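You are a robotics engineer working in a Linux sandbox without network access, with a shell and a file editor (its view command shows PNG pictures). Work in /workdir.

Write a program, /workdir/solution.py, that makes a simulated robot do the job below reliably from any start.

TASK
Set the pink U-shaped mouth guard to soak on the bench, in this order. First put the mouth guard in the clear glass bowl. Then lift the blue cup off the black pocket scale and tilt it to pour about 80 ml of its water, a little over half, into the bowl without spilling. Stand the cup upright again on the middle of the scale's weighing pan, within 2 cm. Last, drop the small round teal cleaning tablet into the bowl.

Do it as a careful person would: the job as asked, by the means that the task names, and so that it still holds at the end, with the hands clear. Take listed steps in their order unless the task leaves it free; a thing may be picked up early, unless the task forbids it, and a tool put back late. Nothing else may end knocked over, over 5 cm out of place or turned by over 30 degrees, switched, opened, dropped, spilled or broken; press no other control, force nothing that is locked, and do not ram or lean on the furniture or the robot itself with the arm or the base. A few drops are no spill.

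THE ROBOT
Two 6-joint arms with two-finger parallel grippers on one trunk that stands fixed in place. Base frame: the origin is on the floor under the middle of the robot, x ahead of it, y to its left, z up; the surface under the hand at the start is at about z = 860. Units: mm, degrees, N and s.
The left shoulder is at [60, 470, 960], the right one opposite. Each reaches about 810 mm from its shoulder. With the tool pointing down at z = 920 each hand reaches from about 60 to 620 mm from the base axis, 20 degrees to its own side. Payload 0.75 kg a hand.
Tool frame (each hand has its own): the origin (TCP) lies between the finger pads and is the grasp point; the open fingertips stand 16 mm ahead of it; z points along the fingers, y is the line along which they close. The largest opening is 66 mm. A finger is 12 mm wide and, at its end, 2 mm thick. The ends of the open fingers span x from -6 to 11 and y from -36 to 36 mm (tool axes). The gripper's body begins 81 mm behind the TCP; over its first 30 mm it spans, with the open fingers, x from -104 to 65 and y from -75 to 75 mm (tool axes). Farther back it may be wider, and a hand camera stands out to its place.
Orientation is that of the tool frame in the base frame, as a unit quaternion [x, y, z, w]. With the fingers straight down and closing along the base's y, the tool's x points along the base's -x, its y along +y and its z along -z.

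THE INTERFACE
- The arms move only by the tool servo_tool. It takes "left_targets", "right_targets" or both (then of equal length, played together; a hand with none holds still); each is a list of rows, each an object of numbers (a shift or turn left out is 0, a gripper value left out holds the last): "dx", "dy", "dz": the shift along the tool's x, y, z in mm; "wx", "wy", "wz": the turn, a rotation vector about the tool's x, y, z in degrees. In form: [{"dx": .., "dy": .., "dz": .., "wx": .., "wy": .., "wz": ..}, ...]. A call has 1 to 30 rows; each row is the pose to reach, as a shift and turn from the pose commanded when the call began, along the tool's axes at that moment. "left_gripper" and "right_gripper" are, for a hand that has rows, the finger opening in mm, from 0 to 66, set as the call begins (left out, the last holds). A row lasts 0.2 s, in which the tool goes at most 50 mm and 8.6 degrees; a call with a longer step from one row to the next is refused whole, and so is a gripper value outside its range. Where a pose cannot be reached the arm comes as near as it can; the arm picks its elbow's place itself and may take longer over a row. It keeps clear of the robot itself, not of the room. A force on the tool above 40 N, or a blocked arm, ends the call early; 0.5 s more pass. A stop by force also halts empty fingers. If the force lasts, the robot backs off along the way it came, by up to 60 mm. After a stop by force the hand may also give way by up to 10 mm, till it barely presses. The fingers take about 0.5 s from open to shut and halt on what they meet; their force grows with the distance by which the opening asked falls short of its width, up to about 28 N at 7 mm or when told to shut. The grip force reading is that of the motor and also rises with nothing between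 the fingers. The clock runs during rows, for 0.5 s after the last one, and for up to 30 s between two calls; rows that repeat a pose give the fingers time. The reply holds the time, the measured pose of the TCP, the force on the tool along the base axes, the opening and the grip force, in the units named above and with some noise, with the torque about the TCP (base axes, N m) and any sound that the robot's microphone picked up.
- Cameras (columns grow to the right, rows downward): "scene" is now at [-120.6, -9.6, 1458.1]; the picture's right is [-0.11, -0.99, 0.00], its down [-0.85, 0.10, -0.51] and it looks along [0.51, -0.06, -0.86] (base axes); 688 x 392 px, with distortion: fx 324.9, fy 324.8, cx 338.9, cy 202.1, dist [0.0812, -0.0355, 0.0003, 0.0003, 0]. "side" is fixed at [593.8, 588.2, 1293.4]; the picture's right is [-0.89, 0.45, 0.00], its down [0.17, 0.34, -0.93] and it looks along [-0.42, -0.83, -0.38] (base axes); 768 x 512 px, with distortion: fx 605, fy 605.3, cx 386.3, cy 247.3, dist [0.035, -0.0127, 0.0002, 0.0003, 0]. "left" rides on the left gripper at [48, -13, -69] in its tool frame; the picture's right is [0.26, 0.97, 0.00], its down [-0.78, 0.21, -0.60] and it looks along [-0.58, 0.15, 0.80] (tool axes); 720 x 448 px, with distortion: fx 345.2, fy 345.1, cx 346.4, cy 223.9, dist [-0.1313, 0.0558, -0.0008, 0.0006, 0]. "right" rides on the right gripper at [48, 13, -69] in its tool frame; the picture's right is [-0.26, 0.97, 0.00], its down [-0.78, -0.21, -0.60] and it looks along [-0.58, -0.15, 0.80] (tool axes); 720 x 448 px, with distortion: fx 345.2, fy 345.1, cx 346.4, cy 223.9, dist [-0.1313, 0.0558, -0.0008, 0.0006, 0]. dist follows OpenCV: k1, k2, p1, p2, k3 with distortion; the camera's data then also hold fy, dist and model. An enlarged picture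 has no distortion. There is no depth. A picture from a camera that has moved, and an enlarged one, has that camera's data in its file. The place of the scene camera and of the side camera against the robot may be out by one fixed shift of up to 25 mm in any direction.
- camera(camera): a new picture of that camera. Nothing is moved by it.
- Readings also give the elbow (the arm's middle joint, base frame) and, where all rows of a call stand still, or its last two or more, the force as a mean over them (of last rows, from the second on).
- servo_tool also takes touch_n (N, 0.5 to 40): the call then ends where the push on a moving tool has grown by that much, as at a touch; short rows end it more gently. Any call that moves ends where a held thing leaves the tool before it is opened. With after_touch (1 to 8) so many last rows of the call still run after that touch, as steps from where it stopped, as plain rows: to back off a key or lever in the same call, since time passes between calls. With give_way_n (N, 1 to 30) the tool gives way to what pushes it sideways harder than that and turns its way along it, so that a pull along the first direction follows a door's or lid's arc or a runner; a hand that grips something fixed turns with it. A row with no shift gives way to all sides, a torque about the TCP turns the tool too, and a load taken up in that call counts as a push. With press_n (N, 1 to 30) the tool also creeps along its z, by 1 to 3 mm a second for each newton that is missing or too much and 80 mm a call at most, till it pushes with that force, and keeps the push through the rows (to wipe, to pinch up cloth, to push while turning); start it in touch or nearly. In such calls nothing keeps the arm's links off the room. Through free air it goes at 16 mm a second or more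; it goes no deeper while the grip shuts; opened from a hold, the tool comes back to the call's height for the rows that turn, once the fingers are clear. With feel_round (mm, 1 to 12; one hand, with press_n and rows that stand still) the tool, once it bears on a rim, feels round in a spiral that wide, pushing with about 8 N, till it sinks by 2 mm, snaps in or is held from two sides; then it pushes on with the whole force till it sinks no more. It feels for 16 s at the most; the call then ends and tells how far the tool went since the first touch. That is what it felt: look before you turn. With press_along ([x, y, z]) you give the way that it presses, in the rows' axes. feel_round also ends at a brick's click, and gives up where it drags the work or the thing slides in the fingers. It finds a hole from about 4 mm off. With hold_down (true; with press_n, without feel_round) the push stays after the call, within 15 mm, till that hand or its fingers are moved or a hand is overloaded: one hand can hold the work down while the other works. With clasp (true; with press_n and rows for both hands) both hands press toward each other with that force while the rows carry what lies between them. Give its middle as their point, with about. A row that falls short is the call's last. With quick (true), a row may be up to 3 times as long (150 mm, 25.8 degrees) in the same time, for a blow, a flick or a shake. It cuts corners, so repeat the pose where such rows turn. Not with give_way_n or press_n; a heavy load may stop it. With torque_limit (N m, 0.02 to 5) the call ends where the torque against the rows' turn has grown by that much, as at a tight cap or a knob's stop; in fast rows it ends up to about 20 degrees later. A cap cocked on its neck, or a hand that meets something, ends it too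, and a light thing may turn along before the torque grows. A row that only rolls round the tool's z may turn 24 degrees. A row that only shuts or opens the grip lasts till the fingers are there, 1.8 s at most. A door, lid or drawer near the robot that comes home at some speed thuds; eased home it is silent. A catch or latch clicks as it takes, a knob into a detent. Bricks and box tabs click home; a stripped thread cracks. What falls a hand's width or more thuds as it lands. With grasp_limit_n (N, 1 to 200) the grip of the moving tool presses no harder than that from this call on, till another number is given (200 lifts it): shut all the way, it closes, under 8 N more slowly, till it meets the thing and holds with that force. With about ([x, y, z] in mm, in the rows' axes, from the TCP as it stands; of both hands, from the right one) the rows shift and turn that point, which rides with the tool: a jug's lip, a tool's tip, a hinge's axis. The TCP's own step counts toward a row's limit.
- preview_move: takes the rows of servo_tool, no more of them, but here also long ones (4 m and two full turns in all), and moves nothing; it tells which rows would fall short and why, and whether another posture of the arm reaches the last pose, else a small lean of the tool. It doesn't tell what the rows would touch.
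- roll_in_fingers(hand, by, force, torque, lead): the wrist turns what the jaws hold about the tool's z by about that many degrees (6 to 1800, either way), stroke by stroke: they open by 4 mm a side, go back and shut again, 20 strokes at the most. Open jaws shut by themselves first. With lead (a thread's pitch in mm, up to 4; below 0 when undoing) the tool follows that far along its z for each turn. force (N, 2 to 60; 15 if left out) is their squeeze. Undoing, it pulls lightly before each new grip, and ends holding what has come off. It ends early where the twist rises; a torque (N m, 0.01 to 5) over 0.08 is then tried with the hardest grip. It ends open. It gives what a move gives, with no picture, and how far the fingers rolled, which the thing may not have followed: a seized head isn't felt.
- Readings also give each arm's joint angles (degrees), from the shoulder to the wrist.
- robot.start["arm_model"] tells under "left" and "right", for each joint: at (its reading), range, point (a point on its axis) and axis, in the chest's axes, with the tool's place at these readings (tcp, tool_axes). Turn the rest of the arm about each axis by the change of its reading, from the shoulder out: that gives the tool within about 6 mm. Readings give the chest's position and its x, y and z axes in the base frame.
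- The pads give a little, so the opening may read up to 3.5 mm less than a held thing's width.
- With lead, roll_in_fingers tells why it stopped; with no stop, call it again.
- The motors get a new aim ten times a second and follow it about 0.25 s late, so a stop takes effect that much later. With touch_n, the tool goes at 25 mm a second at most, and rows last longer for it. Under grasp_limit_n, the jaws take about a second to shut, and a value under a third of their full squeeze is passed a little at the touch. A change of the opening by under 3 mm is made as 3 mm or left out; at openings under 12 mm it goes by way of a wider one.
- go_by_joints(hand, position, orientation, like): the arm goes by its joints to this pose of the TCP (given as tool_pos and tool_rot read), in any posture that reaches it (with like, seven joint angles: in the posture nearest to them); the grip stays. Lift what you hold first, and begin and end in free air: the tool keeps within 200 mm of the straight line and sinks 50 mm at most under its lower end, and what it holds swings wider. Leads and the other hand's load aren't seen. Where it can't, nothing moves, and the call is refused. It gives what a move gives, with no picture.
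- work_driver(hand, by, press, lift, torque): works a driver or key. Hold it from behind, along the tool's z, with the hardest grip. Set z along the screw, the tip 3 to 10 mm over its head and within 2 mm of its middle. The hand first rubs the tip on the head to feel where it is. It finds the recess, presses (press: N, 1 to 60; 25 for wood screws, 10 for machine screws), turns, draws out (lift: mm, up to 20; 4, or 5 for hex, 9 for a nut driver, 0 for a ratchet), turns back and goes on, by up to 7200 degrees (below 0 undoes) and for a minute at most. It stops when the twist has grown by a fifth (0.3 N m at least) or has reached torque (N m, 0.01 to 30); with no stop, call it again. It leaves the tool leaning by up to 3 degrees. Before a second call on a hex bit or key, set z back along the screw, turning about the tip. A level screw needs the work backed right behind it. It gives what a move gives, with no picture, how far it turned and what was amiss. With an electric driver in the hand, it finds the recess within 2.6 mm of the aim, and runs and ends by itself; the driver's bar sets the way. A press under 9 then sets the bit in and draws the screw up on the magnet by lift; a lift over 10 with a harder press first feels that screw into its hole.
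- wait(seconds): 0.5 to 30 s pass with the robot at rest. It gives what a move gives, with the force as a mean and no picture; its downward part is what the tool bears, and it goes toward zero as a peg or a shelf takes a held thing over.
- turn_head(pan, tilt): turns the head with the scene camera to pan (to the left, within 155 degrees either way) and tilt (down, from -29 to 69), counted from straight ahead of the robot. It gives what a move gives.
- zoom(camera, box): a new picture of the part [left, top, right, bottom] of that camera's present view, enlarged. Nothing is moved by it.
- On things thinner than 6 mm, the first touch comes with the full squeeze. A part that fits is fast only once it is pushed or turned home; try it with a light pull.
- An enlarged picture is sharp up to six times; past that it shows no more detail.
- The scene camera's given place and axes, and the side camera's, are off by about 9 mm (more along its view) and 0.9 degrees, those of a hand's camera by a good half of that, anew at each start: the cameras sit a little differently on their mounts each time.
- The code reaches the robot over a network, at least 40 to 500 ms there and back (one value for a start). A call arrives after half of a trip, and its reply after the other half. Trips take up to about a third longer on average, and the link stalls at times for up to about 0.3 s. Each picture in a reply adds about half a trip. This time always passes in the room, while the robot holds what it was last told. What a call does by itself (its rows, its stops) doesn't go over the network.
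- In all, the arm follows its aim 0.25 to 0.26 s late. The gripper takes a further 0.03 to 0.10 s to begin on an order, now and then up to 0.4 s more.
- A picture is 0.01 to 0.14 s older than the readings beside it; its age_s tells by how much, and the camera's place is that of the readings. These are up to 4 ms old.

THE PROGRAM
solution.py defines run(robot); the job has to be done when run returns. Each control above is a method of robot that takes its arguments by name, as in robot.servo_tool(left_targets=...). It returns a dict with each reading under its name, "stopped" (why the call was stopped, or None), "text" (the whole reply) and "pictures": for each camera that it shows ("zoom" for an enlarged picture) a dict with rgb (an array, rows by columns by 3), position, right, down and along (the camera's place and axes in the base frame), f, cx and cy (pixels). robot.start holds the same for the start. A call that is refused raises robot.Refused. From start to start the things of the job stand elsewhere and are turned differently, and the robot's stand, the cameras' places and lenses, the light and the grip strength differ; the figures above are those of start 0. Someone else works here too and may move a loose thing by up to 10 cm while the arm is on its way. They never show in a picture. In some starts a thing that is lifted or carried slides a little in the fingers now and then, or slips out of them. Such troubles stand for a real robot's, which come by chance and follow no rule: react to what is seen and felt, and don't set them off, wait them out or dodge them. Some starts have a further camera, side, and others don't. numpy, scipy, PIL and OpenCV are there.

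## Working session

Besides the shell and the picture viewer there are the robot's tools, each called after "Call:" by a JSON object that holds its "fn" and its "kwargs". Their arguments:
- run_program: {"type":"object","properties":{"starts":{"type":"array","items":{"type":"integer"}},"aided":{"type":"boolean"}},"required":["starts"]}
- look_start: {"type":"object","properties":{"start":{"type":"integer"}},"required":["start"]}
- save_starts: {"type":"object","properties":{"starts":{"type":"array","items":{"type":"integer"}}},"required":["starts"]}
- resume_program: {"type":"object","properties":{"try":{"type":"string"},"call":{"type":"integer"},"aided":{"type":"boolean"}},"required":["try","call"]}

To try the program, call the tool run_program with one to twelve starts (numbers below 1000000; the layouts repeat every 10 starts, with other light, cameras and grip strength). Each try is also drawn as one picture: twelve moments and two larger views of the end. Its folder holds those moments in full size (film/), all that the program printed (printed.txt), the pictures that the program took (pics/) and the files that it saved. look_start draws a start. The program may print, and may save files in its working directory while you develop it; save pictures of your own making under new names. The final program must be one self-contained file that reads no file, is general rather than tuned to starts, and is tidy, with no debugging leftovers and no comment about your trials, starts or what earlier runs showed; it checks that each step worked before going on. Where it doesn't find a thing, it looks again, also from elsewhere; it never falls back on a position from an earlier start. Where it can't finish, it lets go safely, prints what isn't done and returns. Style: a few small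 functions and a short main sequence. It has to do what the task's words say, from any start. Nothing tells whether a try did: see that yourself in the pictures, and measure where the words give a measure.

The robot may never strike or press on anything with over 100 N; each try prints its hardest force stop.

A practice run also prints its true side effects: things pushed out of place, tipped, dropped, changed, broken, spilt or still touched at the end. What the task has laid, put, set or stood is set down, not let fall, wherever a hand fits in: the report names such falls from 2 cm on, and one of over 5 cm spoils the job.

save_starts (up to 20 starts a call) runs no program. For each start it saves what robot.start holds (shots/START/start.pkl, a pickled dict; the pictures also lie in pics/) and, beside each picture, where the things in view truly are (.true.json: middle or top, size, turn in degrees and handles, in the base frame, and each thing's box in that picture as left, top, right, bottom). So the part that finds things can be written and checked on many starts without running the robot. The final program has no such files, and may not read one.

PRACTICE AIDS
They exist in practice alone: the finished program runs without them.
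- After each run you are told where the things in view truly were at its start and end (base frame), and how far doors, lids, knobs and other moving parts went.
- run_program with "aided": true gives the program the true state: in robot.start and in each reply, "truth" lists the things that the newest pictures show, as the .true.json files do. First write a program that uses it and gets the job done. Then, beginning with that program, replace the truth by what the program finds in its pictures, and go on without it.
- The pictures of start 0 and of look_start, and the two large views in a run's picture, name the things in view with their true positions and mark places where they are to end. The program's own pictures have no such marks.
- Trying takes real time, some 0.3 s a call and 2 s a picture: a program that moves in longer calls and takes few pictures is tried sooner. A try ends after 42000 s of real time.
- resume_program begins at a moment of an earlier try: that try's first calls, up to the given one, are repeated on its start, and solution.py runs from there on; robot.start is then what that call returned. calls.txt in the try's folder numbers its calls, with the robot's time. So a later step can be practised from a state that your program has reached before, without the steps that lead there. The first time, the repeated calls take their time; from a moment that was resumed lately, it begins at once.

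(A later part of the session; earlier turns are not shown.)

Call:
{"fn": "run_program", "kwargs": {"starts": [640,641,642,643,644,645,646,647,648,649]}}

```text
start 640: the program ran to its end; ended at 180 s after 167 calls; force stops 0; side effects: none; picture: runs/059_start640/film.png
truly, at the start (base frame, mm): mouth guard middle [326.0, -324.0, 865.0], turned 149.0 degrees; glass blending bowl middle [308.0, -86.0, 885.0], turned 104.0 degrees; rinse cup middle [424.0, 125.0, 927.0], turned -95.0 degrees; pocket scale pan top [424.0, 125.0, 879.0], turned -95.0 degrees; cleaning tablet middle [454.0, -318.0, 864.0], turned 163.0 degrees; tare button middle [357.0, 96.0, 879.0], slid to -0.0 (shut 0.0, open 3.0); pocket scale middle [404.0, 126.0, 869.0], turned -95.0 degrees; battery test button middle [541.0, -335.0, 883.0], slid to -0.0 (shut 0.0, open 3.0); lipstick cap middle [589.0, 70.0, 910.0], turned -95.0 degrees; lipstick middle [589.0, 70.0, 893.0], turned -95.0 degrees; bronzer compact lid middle [580.0, -30.0, 872.0], turned to -0.0 degrees (shut 0.0, open 120.0); battery tester middle [575.0, -315.0, 877.0], turned -95.0 degrees; sunday morning lid middle [518.0, -427.0, 884.0], turned to -0.0 degrees (shut 0.0, open 110.0); bronzer compact middle [580.0, -30.0, 864.0], turned -95.0 degrees; battery contact spring middle [606.0, -292.0, 887.0], slid to -0.0 (shut 0.0, open 3.0); monday morning lid middle [515.0, -453.0, 884.0], turned to -0.0 degrees (shut 0.0, open 110.0)
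truly, at the end (base frame, mm): mouth guard middle [303.0, -80.0, 877.0], turned 172.0 degrees; glass blending bowl middle [308.0, -86.0, 885.0], turned 104.0 degrees; rinse cup middle [420.0, 124.0, 927.0], turned -95.0 degrees; pocket scale pan top [423.0, 125.0, 879.0], turned -95.0 degrees; cleaning tablet middle [306.0, -94.0, 869.0], turned 116.0 degrees; tuesday morning lid middle [513.0, -479.0, 884.0], turned to -0.0 degrees (shut 0.0, open 110.0); wednesday morning lid middle [511.0, -505.0, 884.0], turned to -0.0 degrees (shut 0.0, open 110.0); monday morning lid middle [515.0, -453.0, 884.0], turned to -0.0 degrees (shut 0.0, open 110.0); thursday morning lid middle [508.0, -532.0, 884.0], turned to -0.0 degrees (shut 0.0, open 110.0); sunday morning lid middle [518.0, -427.0, 884.0], turned to -0.0 degrees (shut 0.0, open 110.0); friday morning lid middle [506.0, -558.0, 884.0], turned to -0.0 degrees (shut 0.0, open 110.0); distilled water bottle cap middle [621.0, 428.0, 1021.0], turned -95.0 degrees; saturday morning lid middle [504.0, -584.0, 884.0], turned to -0.0 degrees (shut 0.0, open 110.0); morning pill organizer middle [513.0, -506.0, 871.0], turned -95.0 degrees; battery test button middle [541.0, -335.0, 883.0], slid to -0.0 (shut 0.0, open 3.0); distilled water bottle middle [621.0, 428.0, 943.0], turned -95.0 degrees
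truly, parts that move: tare button slides from 0 (shut) to 3 (open) mm: -0 at the start, -0 to -0 on the way, -0 at the end; battery test button slides from 0 (shut) to 3 (open) mm: -0 at the start, -0 to -0 on the way, -0 at the end; bronzer compact lid turns from 0 (shut) to 120 (open) degrees: -0 at the start, -0 to -0 on the way, -0 at the end; sunday morning lid turns from 0 (shut) to 110 (open) degrees: -0 at the start, -0 to -0 on the way, -0 at the end; battery contact spring slides from 0 (shut) to 3 (open) mm: -0 at the start, -0 to -0 on the way, -0 at the end; monday morning lid turns from 0 (shut) to 110 (open) degrees: -0 at the start, -0 to -0 on the way, -0 at the end; tuesday morning lid turns from 0 (shut) to 110 (open) degrees: -0 at the start, -0 to -0 on the way, -0 at the end; wednesday morning lid turns from 0 (shut) to 110 (open) degrees: -0 at the start, -0 to -0 on the way, -0 at the end
Poured 82 g; the cup stands 5 mm off the middle.
Done.

start 641: the program ran to its end; ended at 213 s after 167 calls; force stops 0; side effects: none; picture: runs/059_start641/film.png
truly, at the start (base frame, mm): mouth guard middle [395.0, -142.0, 865.0], turned 158.0 degrees; glass blending bowl middle [491.0, 72.0, 885.0], turned 76.0 degrees; rinse cup middle [478.0, 217.0, 927.0], turned -94.0 degrees; pocket scale pan top [478.0, 217.0, 879.0], turned -94.0 degrees; cleaning tablet middle [492.0, -259.0, 864.0], turned 76.0 degrees; tare button middle [412.0, 187.0, 879.0], slid to -0.0 (shut 0.0, open 3.0); pocket scale middle [458.0, 218.0, 869.0], turned -94.0 degrees; lipstick cap middle [645.0, 165.0, 910.0], turned -94.0 degrees; lipstick middle [645.0, 165.0, 893.0], turned -94.0 degrees; bronzer compact lid middle [638.0, 65.0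, 872.0], turned to -0.0 degrees (shut 0.0, open 120.0); bronzer compact middle [638.0, 65.0, 864.0], turned -94.0 degrees; battery test button middle [605.0, -240.0, 883.0], slid to -0.0 (shut 0.0, open 3.0)
truly, at the end (base frame, mm): mouth guard middle [479.0, 75.0, 878.0], turned 66.0 degrees; glass blending bowl middle [491.0, 71.0, 885.0], turned 75.0 degrees; rinse cup middle [479.0, 215.0, 927.0], turned -92.0 degrees; pocket scale pan top [478.0, 217.0, 879.0], turned -94.0 degrees; cleaning tablet middle [508.0, 78.0, 869.0], turned 16.0 degrees; saturday morning lid middle [572.0, -490.0, 884.0], turned to -0.0 degrees (shut 0.0, open 110.0); friday morning lid middle [574.0, -464.0, 884.0], turned to -0.0 degrees (shut 0.0, open 110.0); thursday morning lid middle [576.0, -438.0, 884.0], turned to -0.0 degrees (shut 0.0, open 110.0); wednesday morning lid middle [577.0, -411.0, 884.0], turned to -0.0 degrees (shut 0.0, open 110.0); tuesday morning lid middle [579.0, -385.0, 884.0], turned to -0.0 degrees (shut 0.0, open 110.0); distilled water bottle cap middle [670.0, 524.0, 1021.0], turned -94.0 degrees; morning pill organizer middle [580.0, -412.0, 871.0], turned -94.0 degrees; vitamin tablet middle [570.0, -561.0, 867.0], turned -94.0 degrees; monday morning lid middle [581.0, -359.0, 884.0], turned to -0.0 degrees (shut 0.0, open 110.0); vitamin tablet middle [569.0, -589.0, 867.0], turned -94.0 degrees; tare button middle [412.0, 187.0, 879.0], slid to -0.0 (shut 0.0, open 3.0)
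truly, parts that move: tare button slides from 0 (shut) to 3 (open) mm: -0 at the start, -0 to -0 on the way, -0 at the end; bronzer compact lid turns from 0 (shut) to 120 (open) degrees: -0 at the start, -0 to -0 on the way, -0 at the end; battery test button slides from 0 (shut) to 3 (open) mm: -0 at the start, -0 to -0 on the way, -0 at the end; saturday morning lid turns from 0 (shut) to 110 (open) degrees: -0 at the start, -0 to -0 on the way, -0 at the end; friday morning lid turns from 0 (shut) to 110 (open) degrees: -0 at the start, -0 to -0 on the way, -0 at the end; thursday morning lid turns from 0 (shut) to 110 (open) degrees: -0 at the start, -0 to -0 on the way, -0 at the end; wednesday morning lid turns from 0 (shut) to 110 (open) degrees: -0 at the start, -0 to -0 on the way, -0 at the end; tuesday morning lid turns from 0 (shut) to 110 (open) degrees: -0 at the start, -0 to -0 on the way, -0 at the end
Poured 84 g; the cup stands 1 mm off the middle.
Done.

start 642: the program ran to its end; ended at 251 s after 167 calls; force stops 0; side effects: none; picture: runs/059_start642/film.png
truly, at the start (base frame, mm): mouth guard middle [246.0, -172.0, 865.0], turned -150.0 degrees; glass blending bowl middle [393.0, -142.0, 885.0], turned 46.0 degrees; rinse cup middle [376.0, 159.0, 927.0], turned -90.0 degrees; pocket scale pan top [376.0, 159.0, 879.0], turned -90.0 degrees; cleaning tablet middle [316.0, -249.0, 864.0], turned -151.0 degrees; tare button middle [312.0, 125.0, 879.0], slid to -0.0 (shut 0.0, open 3.0); pocket scale middle [356.0, 159.0, 869.0], turned -90.0 degrees; lipstick cap middle [546.0, 117.0, 910.0], turned -90.0 degrees; battery test button middle [531.0, -289.0, 883.0], slid to -0.0 (shut 0.0, open 3.0); lipstick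 middle [546.0, 117.0, 893.0], turned -90.0 degrees; bronzer compact lid middle [546.0, 17.0, 872.0], turned to -0.0 degrees (shut 0.0, open 120.0); sunday morning lid middle [515.0, -383.0, 884.0], turned to -0.0 degrees (shut 0.0, open 110.0); bronzer compact middle [546.0, 17.0, 864.0], turned -90.0 degrees; battery tester middle [564.0, -268.0, 877.0], turned -90.0 degrees; monday morning lid middle [515.0, -409.0, 884.0], turned to -0.0 degrees (shut 0.0, open 110.0); tuesday morning lid middle [515.0, -436.0, 884.0], turned to -0.0 degrees (shut 0.0, open 110.0)
truly, at the end (base frame, mm): mouth guard middle [388.0, -136.0, 874.0], turned 162.0 degrees; glass blending bowl middle [394.0, -142.0, 885.0], turned 47.0 degrees; rinse cup middle [373.0, 156.0, 927.0], turned -91.0 degrees; pocket scale pan top [376.0, 159.0, 879.0], turned -90.0 degrees; cleaning tablet middle [406.0, -146.0, 879.0], turned 115.0 degrees; distilled water bottle cap middle [549.0, 477.0, 1021.0], turned -90.0 degrees; distilled water bottle middle [549.0, 477.0, 943.0], turned -90.0 degrees; wednesday morning lid middle [515.0, -462.0, 884.0], turned to -0.0 degrees (shut 0.0, open 110.0); thursday morning lid middle [515.0, -489.0, 884.0], turned to -0.0 degrees (shut 0.0, open 110.0); tuesday morning lid middle [515.0, -436.0, 884.0], turned to -0.0 degrees (shut 0.0, open 110.0); friday morning lid middle [514.0, -515.0, 884.0], turned to -0.0 degrees (shut 0.0, open 110.0); monday morning lid middle [515.0, -409.0, 884.0], turned to -0.0 degrees (shut 0.0, open 110.0); saturday morning lid middle [514.0, -541.0, 884.0], turned to -0.0 degrees (shut 0.0, open 110.0); sunday morning lid middle [515.0, -383.0, 884.0], turned to -0.0 degrees (shut 0.0, open 110.0); morning pill organizer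 middle [517.0, -462.0, 871.0], turned -90.0 degrees; silver ring middle [520.0, 398.0, 867.0], turned -90.0 degrees
truly, parts that move: tare button slides from 0 (shut) to 3 (open) mm: -0 at the start, -0 to -0 on the way, -0 at the end; battery test button slides from 0 (shut) to 3 (open) mm: -0 at the start, -0 to -0 on the way, -0 at the end; bronzer compact lid turns from 0 (shut) to 120 (open) degrees: -0 at the start, -0 to -0 on the way, -0 at the end; sunday morning lid turns from 0 (shut) to 110 (open) degrees: -0 at the start, -0 to -0 on the way, -0 at the end; monday morning lid turns from 0 (shut) to 110 (open) degrees: -0 at the start, -0 to -0 on the way, -0 at the end; tuesday morning lid turns from 0 (shut) to 110 (open) degrees: -0 at the start, -0 to -0 on the way, -0 at the end; wednesday morning lid turns from 0 (shut) to 110 (open) degrees: -0 at the start, -0 to -0 on the way, -0 at the end; thursday morning lid turns from 0 (shut) to 110 (open) degrees: -0 at the start, -0 to -0 on the way, -0 at the end
Poured 86 g; the cup stands 4 mm off the middle.
Done.

start 643: the program ran to its end; ended at 268 s after 191 calls; force stops 0; side effects: none; picture: runs/059_start643/film.png
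truly, at the start (base frame, mm): mouth guard middle [353.0, -203.0, 865.0], turned 67.0 degrees; glass blending bowl middle [356.0, -58.0, 885.0], turned -16.0 degrees; rinse cup middle [373.0, 105.0, 927.0], turned -90.0 degrees; pocket scale pan top [373.0, 105.0, 879.0], turned -90.0 degrees; cleaning tablet middle [325.0, -291.0, 864.0], turned 6.0 degrees; tare button middle [309.0, 71.0, 879.0], slid to -0.0 (shut 0.0, open 3.0); pocket scale middle [353.0, 105.0, 869.0], turned -90.0 degrees; lipstick cap middle [543.0, 66.0, 910.0], turned -90.0 degrees; lipstick middle [543.0, 66.0, 893.0], turned -90.0 degrees; bronzer compact lid middle [543.0, -34.0, 872.0], turned to -0.0 degrees (shut 0.0, open 120.0); battery test button middle [531.0, -341.0, 883.0], slid to -0.0 (shut 0.0, open 3.0); bronzer compact middle [543.0, -34.0, 864.0], turned -90.0 degrees; battery tester middle [563.0, -319.0, 877.0], turned -90.0 degrees; battery contact spring middle [592.0, -293.0, 887.0], slid to -0.0 (shut 0.0, open 3.0); bangle middle [532.0, 284.0, 867.0], turned -90.0 degrees; aa battery middle [623.0, -162.0, 866.0], turned -90.0 degrees
truly, at the end (base frame, mm): mouth guard middle [368.0, -51.0, 877.0], turned 146.0 degrees; glass blending bowl middle [356.0, -58.0, 885.0], turned -16.0 degrees; rinse cup middle [370.0, 105.0, 927.0], turned -90.0 degrees; pocket scale pan top [373.0, 105.0, 879.0], turned -90.0 degrees; cleaning tablet middle [363.0, -64.0, 869.0], turned -53.0 degrees; distilled water bottle cap middle [542.0, 426.0, 1021.0], turned -90.0 degrees; distilled water bottle middle [542.0, 426.0, 943.0], turned -90.0 degrees; monday morning lid middle [516.0, -462.0, 884.0], turned to -0.0 degrees (shut 0.0, open 110.0); tuesday morning lid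 middle [516.0, -488.0, 884.0], turned to -0.0 degrees (shut 0.0, open 110.0); sunday morning lid middle [516.0, -435.0, 884.0], turned to -0.0 degrees (shut 0.0, open 110.0); wednesday morning lid middle [516.0, -514.0, 884.0], turned to -0.0 degrees (shut 0.0, open 110.0); thursday morning lid middle [516.0, -541.0, 884.0], turned to -0.0 degrees (shut 0.0, open 110.0); friday morning lid middle [516.0, -567.0, 884.0], turned to -0.0 degrees (shut 0.0, open 110.0); morning pill organizer middle [518.0, -514.0, 871.0], turned -90.0 degrees; saturday morning lid middle [516.0, -594.0, 884.0], turned to -0.0 degrees (shut 0.0, open 110.0); press-on nail strip middle [532.0, 536.0, 866.0], turned -90.0 degrees
truly, parts that move: tare button slides from 0 (shut) to 3 (open) mm: -0 at the start, -0 to -0 on the way, -0 at the end; bronzer compact lid turns from 0 (shut) to 120 (open) degrees: -0 at the start, -0 to -0 on the way, -0 at the end; battery test button slides from 0 (shut) to 3 (open) mm: -0 at the start, -0 to -0 on the way, -0 at the end; battery contact spring slides from 0 (shut) to 3 (open) mm: -0 at the start, -0 to -0 on the way, -0 at the end; monday morning lid turns from 0 (shut) to 110 (open) degrees: -0 at the start, -0 to -0 on the way, -0 at the end; tuesday morning lid turns from 0 (shut) to 110 (open) degrees: -0 at the start, -0 to -0 on the way, -0 at the end; sunday morning lid turns from 0 (shut) to 110 (open) degrees: -0 at the start, -0 to -0 on the way, -0 at the end; wednesday morning lid turns from 0 (shut) to 110 (open) degrees: -0 at the start, -0 to -0 on the way, -0 at the end
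Poured 79 g; the cup stands 2 mm off the middle.
Trouble in dropping the tablet in the bowl: the bowl is not to be seen.
Trouble in dropping the tablet in the bowl: the bowl is not to be seen.
Trouble in dropping the tablet in the bowl: the bowl is not to be seen.
Trouble in dropping the tablet in the bowl: the right arm was held up.
Done.

start 644: the program ran to its end; ended at 210 s after 168 calls; force stops 0; side effects: none; picture: runs/059_start644/film.png
truly, at the start (base frame, mm): mouth guard middle [385.0, -194.0, 865.0], turned -48.0 degrees; glass blending bowl middle [456.0, 90.0, 885.0], turned -173.0 degrees; rinse cup middle [419.0, 290.0, 927.0], turned -92.0 degrees; pocket scale pan top [419.0, 290.0, 879.0], turned -92.0 degrees; cleaning tablet middle [399.0, -87.0, 864.0], turned 52.0 degrees; tare button middle [354.0, 258.0, 879.0], slid to -0.0 (shut 0.0, open 3.0); pocket scale middle [399.0, 290.0, 869.0], turned -92.0 degrees; lipstick cap middle [587.0, 243.0, 910.0], turned -92.0 degrees; lipstick middle [587.0, 243.0, 893.0], turned -92.0 degrees; bronzer compact lid middle [583.0, 143.0, 872.0], turned to -0.0 degrees (shut 0.0, open 120.0); bronzer compact middle [583.0, 143.0, 864.0], turned -92.0 degrees; battery test button middle [558.0, -164.0, 883.0], slid to -0.0 (shut 0.0, open 3.0); sunday morning lid middle [539.0, -257.0, 884.0], turned to -0.0 degrees (shut 0.0, open 110.0); battery tester middle [591.0, -143.0, 877.0], turned -92.0 degrees; bangle middle [586.0, 461.0, 867.0], turned -92.0 degrees; monday morning lid middle [538.0, -283.0, 884.0], turned to -0.0 degrees (shut 0.0, open 110.0)
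truly, at the end (base frame, mm): mouth guard middle [462.0, 80.0, 877.0], turned -156.0 degrees; glass blending bowl middle [456.0, 90.0, 885.0], turned -173.0 degrees; rinse cup middle [417.0, 287.0, 927.0], turned -93.0 degrees; pocket scale pan top [419.0, 290.0, 879.0], turned -92.0 degrees; cleaning tablet middle [467.0, 114.0, 869.0], turned -56.0 degrees; pocket scale middle [399.0, 290.0, 869.0], turned -92.0 degrees; tare button middle [354.0, 258.0, 879.0], slid to -0.0 (shut 0.0, open 3.0); distilled water bottle cap middle [602.0, 602.0, 1021.0], turned -92.0 degrees; saturday morning lid middle [532.0, -415.0, 884.0], turned to -0.0 degrees (shut 0.0, open 110.0); friday morning lid middle [534.0, -388.0, 884.0], turned to -0.0 degrees (shut 0.0, open 110.0); vitamin tablet middle [533.0, -486.0, 867.0], turned -92.0 degrees; vitamin tablet middle [532.0, -514.0, 867.0], turned -92.0 degrees; thursday morning lid middle [535.0, -362.0, 884.0], turned to -0.0 degrees (shut 0.0, open 110.0); vitamin tablet middle [531.0, -542.0, 867.0], turned -92.0 degrees; tablet dish middle [546.0, -516.0, 868.0], turned -92.0 degrees; wednesday morning lid middle [536.0, -336.0, 884.0], turned to -0.0 degrees (shut 0.0, open 110.0)
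truly, parts that move: tare button slides from 0 (shut) to 3 (open) mm: -0 at the start, -0 to -0 on the way, -0 at the end; bronzer compact lid turns from 0 (shut) to 120 (open) degrees: -0 at the start, -0 to -0 on the way, -0 at the end; battery test button slides from 0 (shut) to 3 (open) mm: -0 at the start, -0 to -0 on the way, -0 at the end; sunday morning lid turns from 0 (shut) to 110 (open) degrees: -0 at the start, -0 to -0 on the way, -0 at the end; monday morning lid turns from 0 (shut) to 110 (open) degrees: -0 at the start, -0 to -0 on the way, -0 at the end; saturday morning lid turns from 0 (shut) to 110 (open) degrees: -0 at the start, -0 to -0 on the way, -0 at the end; friday morning lid turns from 0 (shut) to 110 (open) degrees: -0 at the start, -0 to -0 on the way, -0 at the end; thursday morning lid turns from 0 (shut) to 110 (open) degrees: -0 at the start, -0 to -0 on the way, -0 at the end
Poured 80 g; the cup stands 3 mm off the middle.
Done.

start 645: the program ran to its end; ended at 188 s after 167 calls; force stops 0; side effects: none; picture: runs/059_start645/film.png
truly, at the start (base frame, mm): mouth guard middle [341.0, -278.0, 865.0], turned -142.0 degrees; glass blending bowl middle [389.0, -14.0, 885.0], turned -135.0 degrees; rinse cup middle [390.0, 165.0, 927.0], turned -86.0 degrees; pocket scale pan top [390.0, 165.0, 879.0], turned -86.0 degrees; cleaning tablet middle [468.0, -180.0, 864.0], turned -39.0 degrees; tare button middle [329.0, 127.0, 879.0], slid to -0.0 (shut 0.0, open 3.0); pocket scale middle [370.0, 164.0, 869.0], turned -86.0 degrees; lipstick cap middle [563.0, 136.0, 910.0], turned -86.0 degrees; battery test button middle [576.0, -271.0, 883.0], slid to -0.0 (shut 0.0, open 3.0); lipstick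 middle [563.0, 136.0, 893.0], turned -86.0 degrees; battery tester middle [606.0, -247.0, 877.0], turned -86.0 degrees; bronzer compact lid middle [569.0, 36.0, 872.0], turned to -0.0 degrees (shut 0.0, open 120.0); sunday morning lid middle [566.0, -366.0, 884.0], turned to -0.0 degrees (shut 0.0, open 110.0); bronzer compact middle [569.0, 36.0, 864.0], turned -86.0 degrees; monday morning lid middle [568.0, -392.0, 884.0], turned to -0.0 degrees (shut 0.0, open 110.0); tuesday morning lid middle [569.0, -418.0, 884.0], turned to -0.0 degrees (shut 0.0, open 110.0)
truly, at the end (base frame, mm): mouth guard middle [399.0, -4.0, 878.0], turned -172.0 degrees; glass blending bowl middle [389.0, -14.0, 885.0], turned -135.0 degrees; rinse cup middle [390.0, 164.0, 927.0], turned -86.0 degrees; pocket scale pan top [390.0, 165.0, 879.0], turned -86.0 degrees; cleaning tablet middle [395.0, -16.0, 869.0], turned -114.0 degrees; distilled water bottle cap middle [540.0, 495.0, 1021.0], turned -86.0 degrees; distilled water bottle middle [540.0, 495.0, 943.0], turned -86.0 degrees; silver ring middle [517.0, 414.0, 867.0], turned -86.0 degrees; wednesday morning lid middle [571.0, -445.0, 884.0], turned to -0.0 degrees (shut 0.0, open 110.0); thursday morning lid middle [573.0, -471.0, 884.0], turned to -0.0 degrees (shut 0.0, open 110.0); tuesday morning lid middle [569.0, -418.0, 884.0], turned to -0.0 degrees (shut 0.0, open 110.0); friday morning lid middle [574.0, -497.0, 884.0], turned to -0.0 degrees (shut 0.0, open 110.0); jewelry dish middle [538.0, 375.0, 868.0], turned -86.0 degrees; monday morning lid middle [568.0, -392.0, 884.0], turned to -0.0 degrees (shut 0.0, open 110.0); press-on nail strip middle [523.0, 604.0, 866.0], turned -86.0 degrees; saturday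 morning lid middle [576.0, -524.0, 884.0], turned to -0.0 degrees (shut 0.0, open 110.0)
truly, parts that move: tare button slides from 0 (shut) to 3 (open) mm: -0 at the start, -0 to -0 on the way, -0 at the end; battery test button slides from 0 (shut) to 3 (open) mm: -0 at the start, -0 to -0 on the way, -0 at the end; bronzer compact lid turns from 0 (shut) to 120 (open) degrees: -0 at the start, -0 to -0 on the way, -0 at the end; sunday morning lid turns from 0 (shut) to 110 (open) degrees: -0 at the start, -0 to -0 on the way, -0 at the end; monday morning lid turns from 0 (shut) to 110 (open) degrees: -0 at the start, -0 to -0 on the way, -0 at the end; tuesday morning lid turns from 0 (shut) to 110 (open) degrees: -0 at the start, -0 to -0 on the way, -0 at the end; wednesday morning lid turns from 0 (shut) to 110 (open) degrees: -0 at the start, -0 to -0 on the way, -0 at the end; thursday morning lid turns from 0 (shut) to 110 (open) degrees: -0 at the start, -0 to -0 on the way, -0 at the end
Poured 82 g; the cup stands 2 mm off the middle.
Done.

start 646: the program ran to its end; ended at 201 s after 167 calls; force stops 0; side effects: none; picture: runs/059_start646/film.png
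truly, at the start (base frame, mm): mouth guard middle [333.0, -307.0, 865.0], turned -123.0 degrees; glass blending bowl middle [375.0, -131.0, 885.0], turned -86.0 degrees; rinse cup middle [440.0, 82.0, 927.0], turned -96.0 degrees; pocket scale pan top [440.0, 82.0, 879.0], turned -96.0 degrees; cleaning tablet middle [478.0, -225.0, 864.0], turned -27.0 degrees; tare button middle [372.0, 55.0, 879.0], slid to -0.0 (shut 0.0, open 3.0); pocket scale middle [420.0, 84.0, 869.0], turned -96.0 degrees; battery test button middle [552.0, -378.0, 883.0], slid to -0.0 (shut 0.0, open 3.0); battery tester middle [586.0, -360.0, 877.0], turned -96.0 degrees; sunday morning lid middle [527.0, -470.0, 884.0], turned to -0.0 degrees (shut 0.0, open 110.0); lipstick cap middle [605.0, 25.0, 910.0], turned -96.0 degrees; monday morning lid middle [524.0, -496.0, 884.0], turned to -0.0 degrees (shut 0.0, open 110.0); lipstick middle [605.0, 25.0, 893.0], turned -96.0 degrees; tuesday morning lid middle [522.0, -522.0, 884.0], turned to -0.0 degrees (shut 0.0, open 110.0); bronzer compact lid middle [595.0, -74.0, 872.0], turned to -0.0 degrees (shut 0.0, open 120.0); bronzer compact middle [595.0, -74.0, 864.0], turned -96.0 degrees
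truly, at the end (base frame, mm): mouth guard middle [391.0, -130.0, 876.0], turned 86.0 degrees; glass blending bowl middle [375.0, -131.0, 885.0], turned -86.0 degrees; rinse cup middle [438.0, 82.0, 927.0], turned -96.0 degrees; pocket scale pan top [440.0, 82.0, 879.0], turned -96.0 degrees; cleaning tablet middle [361.0, -131.0, 873.0], turned -105.0 degrees; monday morning lid middle [524.0, -496.0, 884.0], turned to -0.0 degrees (shut 0.0, open 110.0); sunday morning lid middle [527.0, -470.0, 884.0], turned to -0.0 degrees (shut 0.0, open 110.0); tuesday morning lid middle [522.0, -522.0, 884.0], turned to -0.0 degrees (shut 0.0, open 110.0); wednesday morning lid middle [519.0, -549.0, 884.0], turned to -0.0 degrees (shut 0.0, open 110.0); thursday morning lid middle [516.0, -575.0, 884.0], turned to -0.0 degrees (shut 0.0, open 110.0); friday morning lid middle [514.0, -601.0, 884.0], turned to -0.0 degrees (shut 0.0, open 110.0); morning pill organizer middle [521.0, -549.0, 871.0], turned -96.0 degrees; saturday morning lid middle [511.0, -628.0, 884.0], turned to -0.0 degrees (shut 0.0, open 110.0); distilled water bottle cap middle [641.0, 384.0, 1021.0], turned -96.0 degrees; battery test button middle [552.0, -378.0, 883.0], slid to -0.0 (shut 0.0, open 3.0); distilled water bottle middle [641.0, 384.0, 943.0], turned -96.0 degrees
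truly, parts that move: tare button slides from 0 (shut) to 3 (open) mm: -0 at the start, -0 to -0 on the way, -0 at the end; battery test button slides from 0 (shut) to 3 (open) mm: -0 at the start, -0 to -0 on the way, -0 at the end; sunday morning lid turns from 0 (shut) to 110 (open) degrees: -0 at the start, -0 to -0 on the way, -0 at the end; monday morning lid turns from 0 (shut) to 110 (open) degrees: -0 at the start, -0 to -0 on the way, -0 at the end; tuesday morning lid turns from 0 (shut) to 110 (open) degrees: -0 at the start, -0 to -0 on the way, -0 at the end; bronzer compact lid turns from 0 (shut) to 120 (open) degrees: -0 at the start, -0 to -0 on the way, -0 at the end; wednesday morning lid turns from 0 (shut) to 110 (open) degrees: -0 at the start, -0 to -0 on the way, -0 at the end; thursday morning lid turns from 0 (shut) to 110 (open) degrees: -0 at the start, -0 to -0 on the way, -0 at the end
Poured 86 g; the cup stands 2 mm off the middle.
Done.

start 647: the program ran to its end; ended at 339 s after 290 calls; force stops 0; side effects: none; picture: runs/059_start647/film.png
truly, at the start (base frame, mm): mouth guard middle [314.0, -203.0, 865.0], turned -169.0 degrees; glass blending bowl middle [450.0, -113.0, 885.0], turned 129.0 degrees; rinse cup middle [420.0, 127.0, 927.0], turned -85.0 degrees; pocket scale pan top [420.0, 127.0, 879.0], turned -85.0 degrees; cleaning tablet middle [425.0, -250.0, 864.0], turned 18.0 degrees; tare button middle [358.0, 88.0, 879.0], slid to -0.0 (shut 0.0, open 3.0); pocket scale middle [400.0, 125.0, 869.0], turned -85.0 degrees; lipstick cap middle [592.0, 100.0, 910.0], turned -85.0 degrees; lipstick middle [592.0, 100.0, 893.0], turned -85.0 degrees; bronzer compact lid middle [600.0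, 1.0, 872.0], turned to -0.0 degrees (shut 0.0, open 120.0); bronzer compact middle [600.0, 1.0, 864.0], turned -85.0 degrees; battery test button middle [612.0, -306.0, 883.0], slid to -0.0 (shut 0.0, open 3.0); battery tester middle [642.0, -282.0, 877.0], turned -85.0 degrees; sunday morning lid middle [604.0, -401.0, 884.0], turned to -0.0 degrees (shut 0.0, open 110.0); battery contact spring middle [669.0, -254.0, 887.0], slid to -0.0 (shut 0.0, open 3.0)
truly, at the end (base frame, mm): mouth guard middle [445.0, -116.0, 870.0], turned 134.0 degrees; glass blending bowl middle [449.0, -113.0, 885.0], turned 129.0 degrees; rinse cup middle [416.0, 126.0, 927.0], turned -84.0 degrees; pocket scale pan top [420.0, 127.0, 879.0], turned -85.0 degrees; cleaning tablet middle [425.0, -250.0, 864.0], turned 18.0 degrees; distilled water bottle cap middle [564.0, 459.0, 1021.0], turned -85.0 degrees; distilled water bottle middle [564.0, 459.0, 943.0], turned -85.0 degrees; silver ring middle [542.0, 377.0, 867.0], turned -85.0 degrees; press-on nail strip middle [545.0, 568.0, 866.0], turned -85.0 degrees; nail polish cap middle [557.0, 669.0, 913.0], turned -85.0 degrees; tuesday morning lid middle [608.0, -454.0, 884.0], turned to -0.0 degrees (shut 0.0, open 110.0); jewelry dish middle [563.0, 339.0, 868.0], turned -85.0 degrees; monday morning lid middle [606.0, -427.0, 884.0], turned to -0.0 degrees (shut 0.0, open 110.0); wednesday morning lid middle [610.0, -480.0, 884.0], turned to -0.0 degrees (shut 0.0, open 110.0); sunday morning lid middle [604.0, -401.0, 884.0], turned to -0.0 degrees (shut 0.0, open 110.0); thursday morning lid middle [613.0, -506.0, 884.0], turned to -0.0 degrees (shut 0.0, open 110.0)
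truly, parts that move: tare button slides from 0 (shut) to 3 (open) mm: -0 at the start, -0 to -0 on the way, -0 at the end; bronzer compact lid turns from 0 (shut) to 120 (open) degrees: -0 at the start, -0 to -0 on the way, -0 at the end; battery test button slides from 0 (shut) to 3 (open) mm: -0 at the start, -0 to -0 on the way, -0 at the end; sunday morning lid turns from 0 (shut) to 110 (open) degrees: -0 at the start, -0 to -0 on the way, -0 at the end; battery contact spring slides from 0 (shut) to 3 (open) mm: -0 at the start, -0 to -0 on the way, -0 at the end; tuesday morning lid turns from 0 (shut) to 110 (open) degrees: -0 at the start, -0 to -0 on the way, -0 at the end; monday morning lid turns from 0 (shut) to 110 (open) degrees: -0 at the start, -0 to -0 on the way, -0 at the end; wednesday morning lid turns from 0 (shut) to 110 (open) degrees: -0 at the start, -0 to -0 on the way, -0 at the end
Trouble in pouring the water and standing the cup back: the cup has slid down in the fingers.
Trouble in pouring the water and standing the cup back: the cup has slid down in the fingers.
Trouble in pouring the water and standing the cup back: the cup has slid down in the fingers.
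Trouble in pouring the water and standing the cup back: the cup has slid down in the fingers.
Not done: pouring the water and standing the cup back; keeping the mouth guard in the water; dropping the tablet in the bowl.

start 648: the program ran to its end; ended at 246 s after 167 calls; force stops 0; side effects: none; picture: runs/059_start648/film.png
truly, at the start (base frame, mm): mouth guard middle [281.0, -207.0, 865.0], turned 0.0 degrees; glass blending bowl middle [417.0, -36.0, 885.0], turned 127.0 degrees; rinse cup middle [444.0, 135.0, 927.0], turned -96.0 degrees; pocket scale pan top [444.0, 135.0, 879.0], turned -96.0 degrees; cleaning tablet middle [441.0, -192.0, 864.0], turned -107.0 degrees; tare button middle [377.0, 108.0, 879.0], slid to -0.0 (shut 0.0, open 3.0); pocket scale middle [424.0, 137.0, 869.0], turned -96.0 degrees; lipstick cap middle [609.0, 79.0, 910.0], turned -96.0 degrees; lipstick middle [609.0, 79.0, 893.0], turned -96.0 degrees; bronzer compact lid middle [599.0, -21.0, 872.0], turned to -0.0 degrees (shut 0.0, open 120.0); bronzer compact middle [599.0, -21.0, 864.0], turned -96.0 degrees; battery test button middle [557.0, -325.0, 883.0], slid to -0.0 (shut 0.0, open 3.0)
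truly, at the end (base frame, mm): mouth guard middle [411.0, -38.0, 877.0], turned -168.0 degrees; glass blending bowl middle [417.0, -36.0, 885.0], turned 127.0 degrees; rinse cup middle [446.0, 138.0, 927.0], turned -96.0 degrees; pocket scale pan top [444.0, 135.0, 879.0], turned -96.0 degrees; cleaning tablet middle [417.0, -42.0, 869.0], turned 176.0 degrees; wednesday morning lid middle [524.0, -496.0, 884.0], turned to -0.0 degrees (shut 0.0, open 110.0); tuesday morning lid middle [527.0, -470.0, 884.0], turned to -0.0 degrees (shut 0.0, open 110.0); thursday morning lid middle [522.0, -522.0, 884.0], turned to -0.0 degrees (shut 0.0, open 110.0); monday morning lid middle [529.0, -443.0, 884.0], turned to -0.0 degrees (shut 0.0, open 110.0); friday morning lid middle [519.0, -548.0, 884.0], turned to -0.0 degrees (shut 0.0, open 110.0); sunday morning lid middle [532.0, -417.0, 884.0], turned to -0.0 degrees (shut 0.0, open 110.0); saturday morning lid middle [516.0, -575.0, 884.0], turned to -0.0 degrees (shut 0.0, open 110.0); morning pill organizer middle [527.0, -496.0, 871.0], turned -96.0 degrees; distilled water bottle cap middle [645.0, 437.0, 1021.0], turned -96.0 degrees; battery test button middle [557.0, -325.0, 883.0], slid to -0.0 (shut 0.0, open 3.0); vitamin tablet middle [510.0, -673.0, 867.0], turned -96.0 degrees
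truly, parts that move: tare button slides from 0 (shut) to 3 (open) mm: -0 at the start, -0 to -0 on the way, -0 at the end; bronzer compact lid turns from 0 (shut) to 120 (open) degrees: -0 at the start, -0 to -0 on the way, -0 at the end; battery test button slides from 0 (shut) to 3 (open) mm: -0 at the start, -0 to -0 on the way, -0 at the end; wednesday morning lid turns from 0 (shut) to 110 (open) degrees: -0 at the start, -0 to -0 on the way, -0 at the end; tuesday morning lid turns from 0 (shut) to 110 (open) degrees: -0 at the start, -0 to -0 on the way, -0 at the end; thursday morning lid turns from 0 (shut) to 110 (open) degrees: -0 at the start, -0 to -0 on the way, -0 at the end; monday morning lid turns from 0 (shut) to 110 (open) degrees: -0 at the start, -0 to -0 on the way, -0 at the end; friday morning lid turns from 0 (shut) to 110 (open) degrees: -0 at the start, -0 to -0 on the way, -0 at the end
Poured 76 g; the cup stands 3 mm off the middle.
Done.

start 649: the program ran to its end; ended at 214 s after 189 calls; force stops 0; side effects: none; picture: runs/059_start649/film.png
truly, at the start (base frame, mm): mouth guard middle [334.0, -33.0, 865.0], turned 71.0 degrees; glass blending bowl middle [516.0, -41.0, 885.0], turned 119.0 degrees; rinse cup middle [398.0, 219.0, 927.0], turned -85.0 degrees; pocket scale pan top [398.0, 219.0, 879.0], turned -85.0 degrees; cleaning tablet middle [399.0, -223.0, 864.0], turned -132.0 degrees; tare button middle [337.0, 180.0, 879.0], slid to -0.0 (shut 0.0, open 3.0); pocket scale middle [378.0, 217.0, 869.0], turned -85.0 degrees; lipstick cap middle [570.0, 193.0, 910.0], turned -85.0 degrees; lipstick middle [570.0, 193.0, 893.0], turned -85.0 degrees; bronzer compact lid middle [578.0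, 93.0, 872.0], turned to -0.0 degrees (shut 0.0, open 120.0); bronzer compact middle [578.0, 93.0, 864.0], turned -85.0 degrees; battery test button middle [591.0, -214.0, 883.0], slid to -0.0 (shut 0.0, open 3.0); bangle middle [543.0, 409.0, 867.0], turned -85.0 degrees; jewelry dish middle [541.0, 431.0, 868.0], turned -85.0 degrees; comb middle [640.0, 259.0, 862.0], turned 5.0 degrees; battery tester middle [621.0, -189.0, 877.0], turned -85.0 degrees
truly, at the end (base frame, mm): mouth guard middle [520.0, -51.0, 877.0], turned 161.0 degrees; glass blending bowl middle [516.0, -41.0, 885.0], turned 119.0 degrees; rinse cup middle [398.0, 221.0, 927.0], turned -90.0 degrees; pocket scale pan top [398.0, 219.0, 879.0], turned -85.0 degrees; cleaning tablet middle [537.0, -27.0, 869.0], turned 153.0 degrees; distilled water bottle cap middle [541.0, 552.0, 1021.0], turned -85.0 degrees; distilled water bottle middle [541.0, 552.0, 943.0], turned -85.0 degrees; silver ring middle [520.0, 470.0, 867.0], turned -85.0 degrees; jewelry dish middle [541.0, 431.0, 868.0], turned -85.0 degrees; gold ring middle [550.0, 472.0, 866.0], turned -85.0 degrees; bangle middle [543.0, 409.0, 867.0], turned -85.0 degrees; pocket scale middle [378.0, 217.0, 869.0], turned -85.0 degrees; friday morning lid middle [594.0, -440.0, 884.0], turned to -0.0 degrees (shut 0.0, open 110.0); saturday morning lid middle [596.0, -466.0, 884.0], turned to -0.0 degrees (shut 0.0, open 110.0); thursday morning lid middle [592.0, -414.0, 884.0], turned to -0.0 degrees (shut 0.0, open 110.0); tare button middle [337.0, 180.0, 879.0], slid to -0.0 (shut 0.0, open 3.0)
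truly, parts that move: tare button slides from 0 (shut) to 3 (open) mm: -0 at the start, -0 to -0 on the way, -0 at the end; bronzer compact lid turns from 0 (shut) to 120 (open) degrees: -0 at the start, -0 to -0 on the way, -0 at the end; battery test button slides from 0 (shut) to 3 (open) mm: -0 at the start, -0 to -0 on the way, -0 at the end; friday morning lid turns from 0 (shut) to 110 (open) degrees: -0 at the start, -0 to -0 on the way, -0 at the end; saturday morning lid turns from 0 (shut) to 110 (open) degrees: -0 at the start, -0 to -0 on the way, -0 at the end; thursday morning lid turns from 0 (shut) to 110 (open) degrees: -0 at the start, -0 to -0 on the way, -0 at the end; top middle bench drawer slides from 0 (shut) to 359 (open) mm: 0 at the start, 0 to 0 on the way, 0 at the end; sunday morning lid turns from 0 (shut) to 110 (open) degrees: -0 at the start, -0 to -0 on the way, -0 at the end
Trouble in putting the mouth guard in the bowl: the mouth guard is not to be seen.
Trouble in putting the mouth guard in the bowl: the mouth guard is not to be seen.
Poured 77 g; the cup stands 1 mm off the middle.
Done.
```

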